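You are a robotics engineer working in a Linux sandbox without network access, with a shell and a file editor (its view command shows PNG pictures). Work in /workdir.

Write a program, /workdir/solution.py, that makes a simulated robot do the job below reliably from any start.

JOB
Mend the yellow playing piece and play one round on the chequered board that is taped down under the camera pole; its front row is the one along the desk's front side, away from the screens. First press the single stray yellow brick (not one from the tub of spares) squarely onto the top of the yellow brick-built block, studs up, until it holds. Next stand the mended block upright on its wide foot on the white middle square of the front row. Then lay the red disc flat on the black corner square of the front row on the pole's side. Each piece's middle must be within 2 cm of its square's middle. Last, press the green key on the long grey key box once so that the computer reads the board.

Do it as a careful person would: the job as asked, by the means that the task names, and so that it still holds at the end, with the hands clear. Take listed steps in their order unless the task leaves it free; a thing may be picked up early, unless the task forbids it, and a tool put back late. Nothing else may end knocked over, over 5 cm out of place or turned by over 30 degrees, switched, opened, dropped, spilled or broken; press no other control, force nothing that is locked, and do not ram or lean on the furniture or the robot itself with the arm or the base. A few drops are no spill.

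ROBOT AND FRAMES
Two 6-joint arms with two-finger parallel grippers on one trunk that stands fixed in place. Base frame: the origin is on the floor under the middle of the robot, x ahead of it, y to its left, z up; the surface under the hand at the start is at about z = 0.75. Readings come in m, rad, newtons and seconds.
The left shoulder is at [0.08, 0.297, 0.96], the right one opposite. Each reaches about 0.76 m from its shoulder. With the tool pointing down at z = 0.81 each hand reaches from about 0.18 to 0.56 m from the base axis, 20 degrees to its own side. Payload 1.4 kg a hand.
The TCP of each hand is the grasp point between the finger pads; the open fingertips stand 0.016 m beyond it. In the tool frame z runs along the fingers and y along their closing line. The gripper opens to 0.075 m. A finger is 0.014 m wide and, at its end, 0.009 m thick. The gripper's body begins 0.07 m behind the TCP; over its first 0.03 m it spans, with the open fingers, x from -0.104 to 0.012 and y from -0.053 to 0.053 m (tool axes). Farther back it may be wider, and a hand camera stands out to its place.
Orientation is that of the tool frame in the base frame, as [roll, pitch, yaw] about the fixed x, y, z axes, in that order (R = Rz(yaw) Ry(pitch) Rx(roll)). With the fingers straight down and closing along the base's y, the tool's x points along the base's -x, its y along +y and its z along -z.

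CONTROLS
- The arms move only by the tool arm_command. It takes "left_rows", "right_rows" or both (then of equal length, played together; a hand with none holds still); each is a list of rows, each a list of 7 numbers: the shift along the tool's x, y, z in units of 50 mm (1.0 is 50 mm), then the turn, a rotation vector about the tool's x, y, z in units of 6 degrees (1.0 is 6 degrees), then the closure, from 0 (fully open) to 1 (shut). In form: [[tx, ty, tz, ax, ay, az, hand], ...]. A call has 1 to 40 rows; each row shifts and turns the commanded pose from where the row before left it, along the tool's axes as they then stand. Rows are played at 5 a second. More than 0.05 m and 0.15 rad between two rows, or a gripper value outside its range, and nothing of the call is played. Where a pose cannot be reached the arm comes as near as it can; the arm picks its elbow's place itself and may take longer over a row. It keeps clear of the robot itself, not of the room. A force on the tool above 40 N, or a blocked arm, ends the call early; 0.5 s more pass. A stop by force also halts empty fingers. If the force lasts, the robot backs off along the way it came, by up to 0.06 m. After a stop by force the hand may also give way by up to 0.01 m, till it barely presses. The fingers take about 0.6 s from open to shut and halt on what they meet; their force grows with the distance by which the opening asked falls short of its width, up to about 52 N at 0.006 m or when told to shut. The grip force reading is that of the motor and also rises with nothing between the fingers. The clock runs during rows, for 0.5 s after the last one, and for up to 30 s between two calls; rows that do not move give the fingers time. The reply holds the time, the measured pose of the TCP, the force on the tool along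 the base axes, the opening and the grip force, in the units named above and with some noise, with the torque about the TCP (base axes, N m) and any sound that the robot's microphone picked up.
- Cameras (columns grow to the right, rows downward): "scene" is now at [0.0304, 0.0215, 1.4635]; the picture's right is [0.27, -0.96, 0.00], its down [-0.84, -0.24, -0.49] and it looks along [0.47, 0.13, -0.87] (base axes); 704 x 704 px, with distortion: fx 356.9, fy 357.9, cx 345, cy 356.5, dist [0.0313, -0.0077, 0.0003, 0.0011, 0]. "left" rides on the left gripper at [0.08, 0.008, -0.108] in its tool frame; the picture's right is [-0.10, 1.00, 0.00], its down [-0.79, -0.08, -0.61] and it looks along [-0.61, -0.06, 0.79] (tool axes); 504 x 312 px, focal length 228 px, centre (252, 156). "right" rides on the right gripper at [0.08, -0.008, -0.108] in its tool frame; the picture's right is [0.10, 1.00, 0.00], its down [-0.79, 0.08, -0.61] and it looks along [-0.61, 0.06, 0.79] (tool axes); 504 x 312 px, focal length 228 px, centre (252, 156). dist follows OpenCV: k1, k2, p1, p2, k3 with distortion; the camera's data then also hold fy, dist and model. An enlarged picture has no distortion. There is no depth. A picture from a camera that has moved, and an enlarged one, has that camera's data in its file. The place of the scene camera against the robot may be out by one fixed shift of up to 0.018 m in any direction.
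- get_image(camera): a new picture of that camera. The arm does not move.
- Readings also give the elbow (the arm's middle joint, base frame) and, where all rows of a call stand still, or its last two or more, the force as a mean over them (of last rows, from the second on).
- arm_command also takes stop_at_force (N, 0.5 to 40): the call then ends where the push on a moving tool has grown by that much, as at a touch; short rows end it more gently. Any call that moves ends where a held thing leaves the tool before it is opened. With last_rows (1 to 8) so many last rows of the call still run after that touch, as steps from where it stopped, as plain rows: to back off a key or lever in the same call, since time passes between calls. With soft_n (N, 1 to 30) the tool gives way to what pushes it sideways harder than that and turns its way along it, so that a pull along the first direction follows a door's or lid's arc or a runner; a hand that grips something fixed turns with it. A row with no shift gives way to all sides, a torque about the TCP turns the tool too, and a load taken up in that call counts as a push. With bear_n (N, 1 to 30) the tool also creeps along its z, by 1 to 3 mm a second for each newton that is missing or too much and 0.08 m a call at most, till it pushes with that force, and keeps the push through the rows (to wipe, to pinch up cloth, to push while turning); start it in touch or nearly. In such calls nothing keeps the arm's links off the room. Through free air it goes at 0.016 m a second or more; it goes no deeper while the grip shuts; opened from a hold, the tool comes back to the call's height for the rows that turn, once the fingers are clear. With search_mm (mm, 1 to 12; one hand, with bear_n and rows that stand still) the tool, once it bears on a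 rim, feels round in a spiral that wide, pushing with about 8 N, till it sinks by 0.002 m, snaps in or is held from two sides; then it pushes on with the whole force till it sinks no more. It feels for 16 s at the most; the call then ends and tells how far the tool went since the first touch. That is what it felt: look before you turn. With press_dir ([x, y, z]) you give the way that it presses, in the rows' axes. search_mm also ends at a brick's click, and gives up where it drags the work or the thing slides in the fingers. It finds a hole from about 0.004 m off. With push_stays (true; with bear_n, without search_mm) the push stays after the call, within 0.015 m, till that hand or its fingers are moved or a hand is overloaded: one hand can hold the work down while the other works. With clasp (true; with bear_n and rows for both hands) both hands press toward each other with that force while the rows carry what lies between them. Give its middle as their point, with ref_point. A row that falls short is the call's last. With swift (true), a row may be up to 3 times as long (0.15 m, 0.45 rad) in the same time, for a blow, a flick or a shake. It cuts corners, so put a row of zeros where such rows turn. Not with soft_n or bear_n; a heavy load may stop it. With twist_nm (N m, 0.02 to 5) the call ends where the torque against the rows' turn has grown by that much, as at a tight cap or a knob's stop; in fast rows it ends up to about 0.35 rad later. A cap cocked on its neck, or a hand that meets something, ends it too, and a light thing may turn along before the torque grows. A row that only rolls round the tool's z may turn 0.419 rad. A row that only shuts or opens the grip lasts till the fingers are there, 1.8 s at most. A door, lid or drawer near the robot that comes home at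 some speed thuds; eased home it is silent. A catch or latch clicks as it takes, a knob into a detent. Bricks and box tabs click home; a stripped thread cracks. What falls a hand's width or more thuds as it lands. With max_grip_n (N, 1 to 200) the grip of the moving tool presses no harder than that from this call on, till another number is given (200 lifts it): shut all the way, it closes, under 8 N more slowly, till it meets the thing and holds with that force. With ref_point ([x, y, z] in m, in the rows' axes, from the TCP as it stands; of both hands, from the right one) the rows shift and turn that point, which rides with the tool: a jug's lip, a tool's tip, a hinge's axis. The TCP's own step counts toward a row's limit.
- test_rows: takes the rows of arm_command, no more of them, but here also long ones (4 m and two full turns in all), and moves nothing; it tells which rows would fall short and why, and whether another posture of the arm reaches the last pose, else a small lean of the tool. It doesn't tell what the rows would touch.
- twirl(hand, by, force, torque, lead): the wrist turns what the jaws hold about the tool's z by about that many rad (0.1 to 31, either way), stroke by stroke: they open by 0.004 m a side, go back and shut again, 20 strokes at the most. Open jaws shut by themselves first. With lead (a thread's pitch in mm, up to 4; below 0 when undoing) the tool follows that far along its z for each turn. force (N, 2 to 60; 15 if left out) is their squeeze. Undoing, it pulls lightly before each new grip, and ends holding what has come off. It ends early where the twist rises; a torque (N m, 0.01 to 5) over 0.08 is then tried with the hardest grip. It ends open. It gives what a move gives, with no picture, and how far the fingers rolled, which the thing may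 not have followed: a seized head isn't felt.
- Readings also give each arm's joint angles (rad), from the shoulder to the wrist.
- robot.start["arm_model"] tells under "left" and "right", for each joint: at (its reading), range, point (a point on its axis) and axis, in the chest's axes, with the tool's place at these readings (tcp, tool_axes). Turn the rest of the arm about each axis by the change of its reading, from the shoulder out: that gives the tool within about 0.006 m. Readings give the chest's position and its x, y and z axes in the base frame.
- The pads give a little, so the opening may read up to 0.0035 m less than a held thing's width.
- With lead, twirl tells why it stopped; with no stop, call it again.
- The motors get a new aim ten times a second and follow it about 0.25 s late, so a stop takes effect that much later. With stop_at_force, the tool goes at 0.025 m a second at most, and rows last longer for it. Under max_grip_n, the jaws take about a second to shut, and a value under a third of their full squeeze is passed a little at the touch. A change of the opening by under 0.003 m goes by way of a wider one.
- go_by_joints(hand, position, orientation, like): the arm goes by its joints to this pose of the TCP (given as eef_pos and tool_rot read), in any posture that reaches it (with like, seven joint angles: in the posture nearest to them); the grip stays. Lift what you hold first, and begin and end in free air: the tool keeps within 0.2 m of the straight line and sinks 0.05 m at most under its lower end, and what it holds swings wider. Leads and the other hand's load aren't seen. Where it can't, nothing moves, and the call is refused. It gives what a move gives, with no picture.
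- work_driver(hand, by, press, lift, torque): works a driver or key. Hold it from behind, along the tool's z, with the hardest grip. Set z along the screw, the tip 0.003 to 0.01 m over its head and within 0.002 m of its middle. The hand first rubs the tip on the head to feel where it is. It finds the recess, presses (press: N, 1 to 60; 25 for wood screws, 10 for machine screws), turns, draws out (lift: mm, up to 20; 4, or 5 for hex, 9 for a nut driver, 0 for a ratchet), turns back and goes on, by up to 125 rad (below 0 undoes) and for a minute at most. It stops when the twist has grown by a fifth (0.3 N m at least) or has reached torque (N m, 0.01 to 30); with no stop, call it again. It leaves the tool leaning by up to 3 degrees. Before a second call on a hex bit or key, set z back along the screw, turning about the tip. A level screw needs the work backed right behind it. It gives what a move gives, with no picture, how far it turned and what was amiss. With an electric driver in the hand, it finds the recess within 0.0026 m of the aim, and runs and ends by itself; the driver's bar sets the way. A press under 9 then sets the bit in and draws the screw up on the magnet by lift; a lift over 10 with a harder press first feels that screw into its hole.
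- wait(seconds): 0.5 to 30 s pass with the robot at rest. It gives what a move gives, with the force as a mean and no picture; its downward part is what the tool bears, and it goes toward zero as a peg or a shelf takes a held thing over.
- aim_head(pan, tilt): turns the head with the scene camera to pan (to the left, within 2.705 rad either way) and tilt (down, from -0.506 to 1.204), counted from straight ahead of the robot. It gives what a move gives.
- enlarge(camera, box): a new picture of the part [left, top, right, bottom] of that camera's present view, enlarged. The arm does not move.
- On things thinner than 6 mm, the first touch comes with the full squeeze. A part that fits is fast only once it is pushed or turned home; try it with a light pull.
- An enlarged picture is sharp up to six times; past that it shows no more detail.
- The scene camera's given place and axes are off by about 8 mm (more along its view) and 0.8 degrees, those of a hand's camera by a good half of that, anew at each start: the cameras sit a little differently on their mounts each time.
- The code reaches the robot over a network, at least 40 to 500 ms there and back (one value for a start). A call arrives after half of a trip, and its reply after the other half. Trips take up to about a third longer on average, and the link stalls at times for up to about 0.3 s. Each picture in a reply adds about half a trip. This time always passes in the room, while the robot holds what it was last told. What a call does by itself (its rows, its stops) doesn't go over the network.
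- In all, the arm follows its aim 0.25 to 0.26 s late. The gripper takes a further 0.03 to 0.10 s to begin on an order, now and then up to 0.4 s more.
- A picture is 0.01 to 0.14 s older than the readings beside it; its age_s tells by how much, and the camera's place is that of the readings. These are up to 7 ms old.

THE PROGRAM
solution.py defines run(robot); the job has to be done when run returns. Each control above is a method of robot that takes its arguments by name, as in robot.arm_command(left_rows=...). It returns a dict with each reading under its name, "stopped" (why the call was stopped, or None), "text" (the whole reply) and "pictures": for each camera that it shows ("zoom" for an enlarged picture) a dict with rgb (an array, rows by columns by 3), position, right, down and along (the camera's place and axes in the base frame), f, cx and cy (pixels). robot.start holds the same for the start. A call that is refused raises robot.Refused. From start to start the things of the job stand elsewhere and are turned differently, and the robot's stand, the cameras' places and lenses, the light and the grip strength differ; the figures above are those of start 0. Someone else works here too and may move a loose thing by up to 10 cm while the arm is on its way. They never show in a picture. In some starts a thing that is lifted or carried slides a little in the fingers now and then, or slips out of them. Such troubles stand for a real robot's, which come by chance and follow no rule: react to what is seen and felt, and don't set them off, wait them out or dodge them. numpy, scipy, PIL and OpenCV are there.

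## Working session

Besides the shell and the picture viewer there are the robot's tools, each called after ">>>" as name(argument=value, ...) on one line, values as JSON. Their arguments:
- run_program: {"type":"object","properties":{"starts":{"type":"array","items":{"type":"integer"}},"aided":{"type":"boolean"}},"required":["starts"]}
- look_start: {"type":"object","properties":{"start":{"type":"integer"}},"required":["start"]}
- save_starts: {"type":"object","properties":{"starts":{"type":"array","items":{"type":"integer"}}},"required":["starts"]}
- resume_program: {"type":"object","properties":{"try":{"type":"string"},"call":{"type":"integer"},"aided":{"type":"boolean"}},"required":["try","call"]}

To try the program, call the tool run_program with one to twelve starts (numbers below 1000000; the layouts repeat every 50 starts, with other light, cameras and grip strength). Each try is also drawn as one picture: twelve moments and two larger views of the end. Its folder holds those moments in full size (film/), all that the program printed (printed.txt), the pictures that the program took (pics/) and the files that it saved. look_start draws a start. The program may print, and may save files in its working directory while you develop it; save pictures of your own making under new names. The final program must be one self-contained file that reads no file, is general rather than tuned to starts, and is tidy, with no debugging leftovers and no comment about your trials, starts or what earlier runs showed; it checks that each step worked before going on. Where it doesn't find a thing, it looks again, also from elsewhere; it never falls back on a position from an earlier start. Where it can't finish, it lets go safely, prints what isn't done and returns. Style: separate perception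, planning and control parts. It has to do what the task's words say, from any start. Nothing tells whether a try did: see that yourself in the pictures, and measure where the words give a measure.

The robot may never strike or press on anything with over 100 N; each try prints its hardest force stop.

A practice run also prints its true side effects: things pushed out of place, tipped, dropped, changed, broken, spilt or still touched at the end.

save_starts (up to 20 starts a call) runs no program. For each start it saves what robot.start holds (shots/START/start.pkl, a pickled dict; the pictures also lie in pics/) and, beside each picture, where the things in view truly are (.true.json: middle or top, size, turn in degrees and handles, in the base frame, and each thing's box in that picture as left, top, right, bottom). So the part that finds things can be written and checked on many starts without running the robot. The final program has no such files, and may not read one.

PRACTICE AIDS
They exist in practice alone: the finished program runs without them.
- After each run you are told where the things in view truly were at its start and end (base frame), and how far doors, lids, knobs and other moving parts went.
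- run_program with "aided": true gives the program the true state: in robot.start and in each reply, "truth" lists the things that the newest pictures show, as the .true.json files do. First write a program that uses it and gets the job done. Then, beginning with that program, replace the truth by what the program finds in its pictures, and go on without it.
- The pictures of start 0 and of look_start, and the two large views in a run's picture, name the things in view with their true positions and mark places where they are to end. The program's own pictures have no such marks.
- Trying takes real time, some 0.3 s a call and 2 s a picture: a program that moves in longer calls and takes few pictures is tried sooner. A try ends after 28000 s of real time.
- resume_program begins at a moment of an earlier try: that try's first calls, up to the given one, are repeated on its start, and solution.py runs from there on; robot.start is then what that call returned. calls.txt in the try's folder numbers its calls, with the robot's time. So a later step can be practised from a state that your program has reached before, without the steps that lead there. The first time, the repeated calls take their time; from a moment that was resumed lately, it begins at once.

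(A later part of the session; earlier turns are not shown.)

```bash
cd /workdir; ls; wc -l src/*; cat src/h_job.py
```

```text
dev
old
pics
runs
shots
solution.py
src
start0
  100 src/a_geom.py
  164 src/b_shapes.py
  351 src/c_fit.py
  218 src/d_find.py
   85 src/e_chain.py
  267 src/f_plan.py
  235 src/g_arm.py
  391 src/h_job.py
 1811 total


LOOK_HEIGHT, CARRY_HEIGHT = 60 * MM, 35 * MM
FIRM_GRIP, GENTLE_GRIP = 200, 20                               # N
BRICK_FORCES = (14, 16, 17, 17, 17, 17)                        # N; bricks come apart under much more
KEY_FORCE = 5                                                  # N


class Carrier:
    """Picks up one piece with one arm, carries it and sets it down."""

    def __init__(self, arm, piece, grasp):
        self.arm, self.piece, self.grasp = arm, piece, grasp
        self.refuge = None                     # while the piece is held: where to set it down after a setback

    @property
    def pose(self):
        """The pose of the piece in the fingers."""
        return self.arm.pose @ self.grasp.hold

    @property
    def holding(self):
        return self.refuge is not None and self.arm.opening > self.grasp.width - 5 * MM

    def tool_for(self, pose):
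        return pose @ inverse(self.grasp.hold)

    def tool_over(self, pose):
        """The tool's pose from which the hand camera has the piece in good view."""
        return raised(self.tool_for(pose), LOOK_HEIGHT - TIP_HEIGHTS[self.piece] * is_upright(pose))

    def sight(self, pose, obstacles):
        """Brings the open fingers over the piece and returns its pose as the hand camera sees it."""
        arm, piece, tool = self.arm, self.piece, self.tool_over(pose)
        opening = self.grasp.width + 2 * FINGER_PLAY
        if not shows_tilt(piece, pose, (tool @ arm.camera.mount)[:3, 3]):
            beside = np.array([tool @ shift(Y * 90 * MM * side) for side in (-1, 1)])
            tool = beside[comfort(arm.chain, beside, opening, obstacles).argmax()]
        arm.travel(tool, obstacles, opening=opening)
        return required(sight_piece(arm.camera, piece, pose), f"the {piece.name} is not where it was")

    def track(self, pose):
        return required(track_piece(self.arm.camera, self.piece, [pose]), f"the {self.piece.name} is not where it was")

    def straddle(self, pose):
        """Lowers the open fingers on either side of the piece, watching it. Returns its pose."""
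        arm, piece = self.arm, self.piece
        up = piece.settled(pose, np.zeros(3))[2, :3]
        depth = ((piece.corners - apply(inverse(self.grasp.hold), Z * FINGERTIP)) @ up).max()
        arm.move(self.tool_over(pose))
        for _ in range(3):
            arm.run_in(self.tool_for(pose @ shift(up * (depth + 7 * MM))), 1.5 * MM)
            pose = self.track(pose)
            offset = (inverse(pose) @ self.pose)[:3, 3]
            miss = np.linalg.norm(np.cross(offset, up))
            if miss < 2.5 * MM:
                break
        if miss > FINGER_PLAY - 2 * MM:
            raise Setback(f"the fingers do not come over the {piece.name}")
        arm.sink(offset @ up)
        pose = self.track(pose)
        arm.sink(max((inverse(pose) @ self.pose)[:3, 3] @ up, 0))
        return pose

    def grip(self, pose, force):
        """Shuts the fingers on the piece that was sighted and returns its pose."""
        pose = self.straddle(pose)
        self.arm.set_opening(0, max_grip_n=force)
        if abs(self.arm.opening - self.grasp.width) > 5 * MM:
            raise Setback(f"the fingers missed the {self.piece.name}")
        return pose

    def pick_up(self, pose, refuge=None):
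        pose = self.grip(pose, FIRM_GRIP if self.piece is BRICK else GENTLE_GRIP)
        self.refuge = pose if refuge is None else refuge
        self.arm.rise(CARRY_HEIGHT)
        self.check_hold()

    def check_hold(self):
        """Measures anew how the piece sits in the fingers, where it may have slid."""
        if not self.holding:
            raise Setback(f"the {self.piece.name} slipped out of the fingers")
        hold = gauge_hold(self.arm.camera, self.arm.pose, self.piece, self.grasp)
        self.grasp = self.grasp._replace(hold=required(hold, f"the {self.piece.name} is askew in the fingers"))

    def carry_over(self, goal, obstacles, height=CARRY_HEIGHT):
        self.arm.travel(shift(Z * height) @ self.tool_for(goal), obstacles, apply(self.grasp.hold, self.piece.corners))
        self.check_hold()

    def set_down(self, goal, doubt=0.0):
        """Sets the piece down at a goal whose height may be off by `doubt`."""
        self.arm.run_in(self.tool_for(shift(Z * (6 * MM + doubt)) @ goal))
        self.arm.touch_down(self.pose[2, 3] - goal[2, 3] - doubt, 16 * MM + 2 * doubt)
        self.release()

    def release(self):
        self.refuge = None
        self.arm.let_go()
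        self.arm.rise(LOOK_HEIGHT)

    def give_up(self, obstacles):
        """Sets a piece that is still held down on its refuge. The brick may have the block hanging from it."""
        self.arm.rise(20 * MM)
        if self.holding:
            self.arm.travel(raised(self.tool_for(self.refuge), 55 * MM), obstacles,
                            apply(self.grasp.hold, self.piece.corners))
            self.set_down(self.refuge, BLOCK.height + 5 * MM)
        else:
            self.release()


class Mender:
    """Sets the held brick on the block's studs and presses it home."""

    HOVER, TOLERANCE = 4.5 * MM, 0.8 * MM
    SIGHT_BIAS = 1.6 * MM                      # by which a block that the brick half hides is seen too high

    def __init__(self, carrier, block, seat):
        self.carrier, self.arm, self.block, self.seat = carrier, carrier.arm, block, seat
        self.correction = np.zeros(6)

    @property
    def gap(self):
        """The height of the brick over its seat."""
        return (inverse(self.block @ self.seat) @ self.carrier.pose)[2, 3]

    def aim(self, height):
        """Where the brick should be at a height over its seat."""
        return self.block @ self.seat @ displaced(shift(Z * height), self.correction)

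    def over_seat(self, height):
        return self.carrier.tool_for(self.aim(height))

    def track_block(self, *other_guesses):
        """Finds the block anew."""
        seen = track_piece(self.arm.camera, BLOCK, [self.block, *other_guesses], BRICK.placed(self.carrier.pose))
        sight = apply(required(seen, "the block is not where it was"), Z * BLOCK.height) - self.arm.camera.pose[:3, 3]
        self.block = shift(sight * self.SIGHT_BIAS / max(-sight[2], 0.4 * np.linalg.norm(sight))) @ seen

    def approach(self, obstacles):
        """Carries the brick to just beyond the block, where it hides less of it, and then over it."""
        beyond = -unit(self.over_seat(0)[:3, 0] * [1, 1, 0]) * 10 * MM
        self.carrier.carry_over(shift(beyond) @ self.block @ self.seat, obstacles, 25 * MM)
        seen = sight_piece(self.arm.camera, BLOCK, self.block, BRICK.placed(self.carrier.pose))
        self.block = required(seen, "the block is not where it was")
        self.arm.run_in(self.over_seat(12 * MM))
        self.carrier.check_hold()
        self.track_block()

    def seat_brick(self):
        """Lowers the brick onto the block, again and again, until it lands squarely on the studs."""
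        for slack in np.linspace(1, 1.7, 12):
            self.arm.run_in(self.over_seat(self.HOVER), 0.7 * MM, 3)
            self.track_block()
            if level_distance(self.aim(self.gap)[:3, 3], self.carrier.pose[:3, 3]) > slack * 1.2 * MM:
                continue
            self.arm.sink(self.gap + 2 * MM, step=2 * MM)
            seen = gauge_seat(self.arm.camera, self.carrier.pose, self.block, self.seat)
            self.block, offset = required(seen, "the block is not in sight")
            limits = np.array([3 * MM, 3 * MM, 0, 0, 0, 2 * DEG])
            self.correction -= 0.4 * np.clip(offset, -limits, limits)
            if np.hypot(*offset[:2]) < slack * self.TOLERANCE and abs(offset[5]) < slack * 1.5 * DEG:
                return
            self.arm.rise(8 * MM, step=5 * MM)
            self.carrier.check_hold()
            self.track_block()
        raise Setback("the brick does not sit on the studs")

    def holds(self):
        """Lifts the brick a little and looks whether the block comes along. If so, sets the two down."""
        standing = self.block
        self.arm.rise(13 * MM, step=5 * MM)
        self.carrier.check_hold()
        self.track_block(self.carrier.pose @ inverse(self.seat))
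        if self.gap > 3.5 * MM:
            return False
        self.carrier.set_down(standing @ self.seat)
        return True

    def press_home(self):
        """Seats the brick and presses it, harder each time, until it holds."""
        for force in BRICK_FORCES:
            self.seat_brick()
            seated = self.arm.command
            self.arm.press(force)
            self.arm.move(seated, step=10 * MM)
            if self.holds():
                return
        raise Setback("the brick does not hold")


VIEWPOINTS = [(0.0, 1.0, 0.38), (0.5, 0.95, 0.38), (-0.5, 0.95, 0.38), (0.0, 1.2, 0.25)]   # pan, tilt, hands' y
STRIP_VIEWPOINTS = [("left", 0.2), ("left", 0.04), ("right", -0.2), ("right", -0.04)]      # arm, hand's y
HEAD_ERROR = 45 * MM                           # a piece that is farther from where the head saw it has been moved
MOST_STEPS = 24


class Job:
    """Looks at the desk, does the first step that is still open, and looks again."""

    def __init__(self, robot):
        self.link = Link(robot)
        self.head = HeadCamera(self.link)
        self.arms = {side: Arm(self.link, side) for side in ("left", "right")}
        self.layout = Layout({side: arm.chain for side, arm in self.arms.items()})
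        self.carrier = None
        self.brick_holds = self.key_pressed = False

    def park(self, aside=VIEWPOINTS[0][2], leaving=None):
        """Takes the hands up and out of the head camera's way."""
        for arm in self.arms.values():
            y = np.sign(arm.chain.turret[1]) * aside
            goal = tool_pose([0.26, y, 0.97], np.arctan2(y - arm.chain.turret[1], 0.2))
            if arm.side != leaving and np.linalg.norm(difference(goal, arm.command)) > 0.01:
                arm.travel(goal, self.layout.obstacles())

    def head_views(self, viewpoints=VIEWPOINTS):
        for pan, tilt, aside in viewpoints:
            self.park(aside)
            self.head.aim(pan, tilt)
            yield self.head

    def strip_views(self):
        """Has the hand cameras look along the robot's foot."""
        for side, y in STRIP_VIEWPOINTS:
            self.park(leaving=side)
            self.arms[side].travel(tool_pose([0.26, y, 0.88], -np.sign(y) * np.pi / 2), self.layout.obstacles(),
                                   opening=FULL_OPENING)
            yield self.arms[side].camera

    def search(self, find, complaint):
        """What `find` gives from the first of the head's viewpoints at which it gives anything."""
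        finds = (find(camera) for camera in self.head_views())
        return required(next((found for found in finds if found is not None), None), complaint)

    def survey(self):
        """Finds the board, its front row, the pole and the green key."""
        layout = self.layout
        board = self.head.calibrate(self.search(find_taped_board, "the taped board was not found"))
        layout.keys = self.search(find_green_key, "the green key was not found")
        layout.board = facing_front(board, layout.keys)
        layout.pole = self.search(lambda camera: find_pole(camera.look(), layout.board), "the pole was not found")

    def inspect(self):
        """Finds the loose pieces as they lie now, from as many viewpoints as it takes."""
        priors, fits = {(BRICK, BLOCK, DISC): 0}, []
        if self.layout.tried[BRICK]:
            priors[MENDED, DISC] = 50 if self.brick_holds else -10
        for camera in itertools.chain(self.head_views(VIEWPOINTS[:1]), self.strip_views(),
                                      self.head_views(VIEWPOINTS[1:])):
            fits += find_pieces(camera, self.layout.board, in_plain_sight if camera is self.head else in_blind_strip)
            pieces = explain_fits(fits, priors)
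            if pieces is not None:
                self.layout.pieces = pieces
                self.brick_holds &= MENDED in pieces
                return
        raise Setback("not all of the pieces were found")

    def align(self, expected, sighted):
        """Shifts all that the head has seen and will see toward where a hand found a piece. Returns the shift."""
        miss = difference(sighted, expected)[:3] * (X + Y)
        step = shift(0.6 * miss * (np.linalg.norm(miss) < HEAD_ERROR))
        self.head.offset = step @ self.head.offset
        self.layout.displace(step)
        return step

    def work_on(self, piece):
        """Takes a piece to its goal or, where that needs preparing, moves a piece aside."""
        layout = self.layout
        transfer, final = layout.next_transfer(piece)
        required(transfer, f"the {piece.name} cannot be taken to its place")
        layout.tried[transfer.piece].append(transfer)
        self.park(leaving=transfer.side)
        self.carrier = Carrier(self.arms[transfer.side], transfer.piece, transfer.grasp)
        if transfer.piece not in layout.pieces:
            return self.prove_stack(transfer)
        pose = self.carrier.sight(layout.pieces[transfer.piece], layout.obstacles())
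        goal = self.align(layout.pieces[transfer.piece], pose) @ transfer.goal
        self.carrier.pick_up(pose, None if final else goal)
        if not final:
            self.carrier.carry_over(goal, layout.obstacles(transfer.piece))
            self.carrier.set_down(goal, 20 * MM)
        elif piece is BRICK:
            self.mend(goal)
        else:
            self.place(goal)

    def mend(self, goal):
        block = self.layout.pieces[BLOCK]
        mender = Mender(self.carrier, block, inverse(block) @ goal)
        mender.approach(self.layout.obstacles(BRICK))
        mender.press_home()
        self.brick_holds = True

    def prove_stack(self, transfer):
        """Takes hold of the brick where it is on the block, and presses it home unless it holds already."""
        grasp = transfer.grasp._replace(hold=transfer.grasp.hold @ inverse(BRICK_SEAT))
        stack = Carrier(self.carrier.arm, MENDED, grasp)
        block = stack.grip(stack.sight(self.layout.pieces[MENDED], self.layout.obstacles()), FIRM_GRIP)
        self.carrier.refuge = transfer.goal
        mender = Mender(self.carrier, block, BRICK_SEAT)
        if not mender.holds():
            mender.press_home()
        self.brick_holds = True

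    def place(self, goal):
        """Sets the held piece on the board as the hand camera sees it."""
        carrier, piece, board = self.carrier, self.carrier.piece, self.layout.board
        on_board = inverse(board) @ goal
        others = [solid for other, pose in self.layout.pieces.items() if other is not piece
                  for solid in other.placed(pose)]
        carrier.carry_over(goal, self.layout.obstacles(piece))
        for spreads in ((15, 20, 25, 30, 30), (6, 15)):
            view = carrier.arm.camera.look(hidden=piece.placed(carrier.pose) + others)
            board = required(fit_board(view, board, np.array(spreads) * MM), "the hand camera does not see the board")
            carrier.arm.move(carrier.tool_for(shift(Z * 25 * MM) @ board @ on_board))
        carrier.check_hold()
        carrier.set_down(board @ on_board)

    def press_key(self):
        layout = self.layout
        layout.keys = keys = self.search(find_green_key, "the green key was not found")
        merit, side, tool = plan_key_press(layout.chains, apply(keys, Z * KEY_HEIGHT), layout.obstacles(KEYS))
        if merit < 0:
            raise Setback("the green key is out of reach")
        arm, on_keys = self.arms[side], inverse(keys) @ tool
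        arm.travel(shift(Z * LOOK_HEIGHT) @ tool, layout.obstacles(), opening=0, max_grip_n=GENTLE_GRIP)
        for height in np.array([30, 10, 10, 10, 10]) * MM:
            keys = required(sight_keys(arm.camera, keys), "the green key is not where it was")
            offset = (inverse(keys) @ arm.pose - on_keys)[:3, 3]
            if np.hypot(*offset[:2]) < 3.5 * MM and offset[2] < 18 * MM:
                break
            arm.run_in(keys @ shift(Z * height) @ on_keys)
        else:
            raise Setback("the fingertips do not come over the green key")
        self.key_pressed = arm.tap(offset[2])
        if not self.key_pressed:
            raise Setback("the green key did not click")
        arm.press(KEY_FORCE)
        arm.rise(LOOK_HEIGHT + 20 * MM)

    def open_steps(self):
        """The steps that are not done, each with the call that does it."""
        steps = [("press the brick onto the block", lambda: self.work_on(BRICK), self.brick_holds),
                 ("stand the block on its square", lambda: self.work_on(MENDED), self.layout.is_placed(MENDED)),
                 ("lay the disc on its square", lambda: self.work_on(DISC), self.layout.is_placed(DISC)),
                 ("press the green key", self.press_key, self.key_pressed)]
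        return [(name, call) for name, call, done in steps if not done]

    def recover(self):
        """Sets down anything held and lifts the hands off the desk."""
        if self.carrier is not None and self.carrier.refuge is not None:
            self.carrier.give_up(self.layout.obstacles(self.carrier.piece))
        for arm in self.arms.values():
            arm.let_go()
            if arm.pose[2, 3] < DESK_LEVEL + 0.08:
                arm.rise(LOOK_HEIGHT)

    def advance(self):
        """Does the first step that is still open. Returns whether there is more to do."""
        self.recover()
        if self.layout.pole is None:
            self.survey()
        self.inspect()
        steps = self.open_steps()
        if not steps or self.key_pressed:
            return False
        steps[0][1]()
        return True

    def withdraw(self):
        self.recover()
        self.park()


def persist(action, rounds):
    """Repeats an action, through setbacks, until it has no more to do or the rounds are used up."""
    for _ in range(rounds):
        try:
            if not action():
                return
        except Setback as setback:
            print(f"Setback: {setback}")


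def run(robot):
    job = Job(robot)
    persist(job.advance, MOST_STEPS)
    persist(job.withdraw, 3)
    left = [name for name, _ in job.open_steps()]
    print("Not done: " + "; ".join(left) if left else "All steps are done.")
```

```bash
cd /workdir; cat src/g_arm.py
```

```text
# ======================================================================================
# Control
# ======================================================================================

FULL_OPENING = 75 * MM
ROW_SHIFT, ROW_TURN = 50 * MM, 6 * DEG
DEAD_BANDS = np.array([0.012, 0.02, 0.02, 0.016, 0.014, 0.016])      # rad that a command turns before its joint does


class Setback(Exception):
    """A step went wrong; after a fresh look it can be tried again."""


def required(value, complaint):
    if value is None:
        raise Setback(complaint)
    return value


class Link:
    """The robot together with its latest readings."""

    def __init__(self, robot):
        self.robot = robot
        self.readings = robot.start

    def act(self, control, **arguments):
        try:
            self.readings = getattr(self.robot, control)(**arguments)
        except self.robot.Refused as refusal:
            raise Setback(f"{control} was refused: {refusal}") from refusal
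        return self.readings

    def heard(self, sound):
        return sound in self.readings.get("heard", "")

    def picture(self, camera, box=None):
        if box is None:
            return self.robot.get_image(camera=camera)["pictures"][camera]
        return self.robot.enlarge(camera=camera, box=[float(edge) for edge in box])["pictures"]["zoom"]


class Camera:
    """A camera whose `pose` and `hidden` solids the subclass supplies."""

    def __init__(self, link, name):
        self.link, self.name = link, name
        self.lens = link.robot.start["pictures"][name]

    def look(self, point=None, span=None, hidden=()):
        """The whole view or, if asked, an enlarged one of so much around a point."""
        box = None
        if point is not None:
            whole = View(self.lens, self.pose)
            half = np.clip(span * whole.scale_at(point) / whole.size[1], 1 / 6, 1) * whole.size / 2
            middle = np.clip(whole.project(point) + 0.5, half, whole.size - half)
            box = np.clip([middle - half, middle + half], 0, whole.size).ravel()
        return View(self.link.picture(self.name, box), self.pose, [*self.hidden, *hidden])


class HeadCamera(Camera):
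    """The scene camera on the robot's head."""

    hidden, tilt_error = (), 0.0

    def __init__(self, link):
        super().__init__(link, "scene")
        self.offset, self.correction = np.eye(4), np.eye(4)        # of the head's place, of the camera's mount

    @property
    def pose(self):
        return self.offset @ View.stated_pose(self.lens) @ self.correction

    def aim(self, pan, tilt):
        self.link.act("aim_head", pan=pan, tilt=tilt)
        self.lens = self.link.picture(self.name)

    def calibrate(self, board):
        """Corrects the camera's pose so that a board it has seen lies level and at its known height."""
        seen_from = self.pose
        fix = turned_about(np.eye(4), np.cross(board[:3, 2], Z), seen_from[:3, 3])
        fix = shift(seen_from[:3, 2] * (BOARD_LEVEL - (fix @ board)[2, 3]) / seen_from[2, 2]) @ fix
        self.correction = self.correction @ inverse(seen_from) @ fix @ seen_from
        return fix @ board


class HandCamera(Camera):
    """The camera on a gripper, its mount calibrated against the fingers."""

    tilt_error = 4 * DEG

    def __init__(self, arm):
        super().__init__(arm.link, arm.side)
        self.arm = arm
        self.mount = calibrate_mount(self.lens, arm.pose, arm.opening)

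    @property
    def pose(self):
        return self.arm.pose @ self.mount

    @property
    def hidden(self):
        return gripper_solids(self.arm.pose, self.arm.opening)


class Arm:
    """One arm with its gripper and hand camera."""

    def __init__(self, link, side):
        self.link, self.side = link, side
        self.chain = Chain(link.robot.start, side)
        self.command, self.closure = self.pose, 0.0
        self.camera = HandCamera(self)
        self.run_lag, self.free_force = None, 0.0

    def _reading(self, name):
        return np.array(self.link.readings[f"{self.side}_{name}"], float)

    @property
    def pose(self):
        return frame(Rotation.from_euler("xyz", self._reading("tool_rot")).as_matrix(), self._reading("eef_pos"))

    @property
    def opening(self):
        return float(self._reading("opening"))

    @property
    def jacobian(self):
        return self.chain.forward(self._reading("joint angles")[MOVING_JOINTS])[1]

    @property
    def lag(self):
        """The step from the tool to its command."""
        return difference(self.command, self.pose)

    @property
    def force(self):
        """The upward force on the tool, with the joints' friction in it."""
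        averaged = f"{self.side}_mean force" in self.link.readings
        return self._reading("mean force" if averaged else "wrist_force")[2]

    def follow(self, poses, opening=None, **options):
        """Plays one row to each pose."""
        if opening is not None:
            self.closure = float(np.clip(1 - opening / FULL_OPENING, 0, 1))
        for first in range(0, len(poses), 40):
            way = [self.command, *poses[first:first + 40]]
            steps = [inverse(a) @ b for a, b in zip(way, way[1:])]
            rows = [np.r_[step[:3, 3] / ROW_SHIFT, rotvec(step[:3, :3]) / ROW_TURN, self.closure].tolist()
                    for step in steps]
            reply = self.link.act("arm_command", **{f"{self.side}_rows": rows}, **options)
            self.command = way[-1]
            if reply["stopped"] or "out of reach" in reply["text"]:
                self.command, self.run_lag = self.pose, None
                raise Setback(reply["stopped"] or f"the {self.side} arm cannot go there")

    def move(self, *goals, step=25 * MM, **options):
        """Goes in straight lines from goal to goal and comes to rest."""
        poses = [self.command]
        for goal in goals:
            poses += straight_way(poses[-1], goal, step)
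        self.follow(poses[1:] + poses[-1:] * 2, **options)

    def travel(self, goal, obstacles, load=np.zeros((0, 3)), **options):
        """Goes to a goal, keeping the gripper and the corners of its load clear of the obstacles."""
        points, self.run_lag = np.r_[gripper_points(self.opening), load], None
        self.move(*plan_route(self.chain, self.command, goal, points, obstacles), step=35 * MM, **options)

    def rise(self, height, step=10 * MM):
        """Goes up from where the tool is, past the joints' friction."""
        self.move(raised(self.pose, height + 5 * MM), step=step)

    def sink(self, depth, step=5 * MM):
        self.move(shift(-Z * depth) @ self.command, step=step)

    def set_opening(self, opening, **options):
        self.follow([self.command] * 2, opening=opening, **options)

    def let_go(self):
        """Opens the fingers a little if they are shut on something."""
        if self.closure == 1 and self.opening > 2 * MM:
            self.set_opening(self.opening + FINGER_PLAY + 2 * MM)

    def run_in(self, goal, tolerance=2 * MM, tries=2):
        """Comes to rest on a goal, every joint arriving from the same side as in a move straight down.
        The joints' friction then leaves a steady lag, which the command makes up for."""
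        gain = 0.55
        if self.run_lag is None:
            self.move(displaced(shift(Z * 4 * MM) @ goal, self.lag), step=15 * MM)
            self.run_lag, gain = self.lag, 1.0
        rates = np.linalg.solve(self.jacobian, np.r_[-Z, 0, 0, 0])
        sides = np.where(abs(rates) > 0.3, np.sign(rates), 1)
        retreat = -self.jacobian @ (rates * 6 * MM + sides * DEAD_BANDS)
        retreat[2] = max(retreat[2], 10 * MM)
        for _ in range(tries):
            aim = displaced(goal, self.run_lag)
            self.move(*(displaced(aim, retreat * share) for share in (1, 1, 0.6, 0.3, 0.1, 0)))
            self.run_lag, gain = self.run_lag + gain * (self.lag - self.run_lag), 0.55
            miss = difference(goal, self.pose)
            if np.hypot(*miss[:2]) < tolerance and abs(miss[2]) < 2 * MM and np.linalg.norm(miss[3:]) < 1 * DEG:
                break
        self.free_force = self.force

    def touch_down(self, gap, limit=16 * MM):
        """After a run-in, sinks by the gap and then by small steps until something holds the tool up.
        It then takes back the part of the command that only presses."""
        self.sink(gap, step=3 * MM)
        for _ in np.arange(0, limit, 2 * MM):
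            excess = self.run_lag[2] - self.lag[2]
            if excess > 2.5 * MM:
                return self.sink(-excess)
            self.sink(2 * MM)
        raise Setback("the hand met nothing on its way down")

    def press(self, force):
        """Pushes straight down until a force is reached or a snap is heard.
        The joints' springs are stretched no other way."""
        for gain in (1, 0.7, 0.7, 0.7, 0.7):
            missing = force - (self.force - self.free_force)
            if missing < 1.5:
                break
            torques = self.jacobian.T @ np.r_[-Z * missing * gain, 0, 0, 0]
            self.move(displaced(self.command, self.jacobian @ (torques / JOINT_STIFFNESS)), step=10 * MM)
            if self.link.heard("snap"):
                break

    def tap(self, gap):
        """After a run-in, sinks by the gap and then by small steps until a key clicks. Returns whether one did."""
        for depth in [gap] + [2 * MM] * 8:
            self.sink(depth, step=3 * MM)
            if self.link.heard("click"):
                return True
        return False
```

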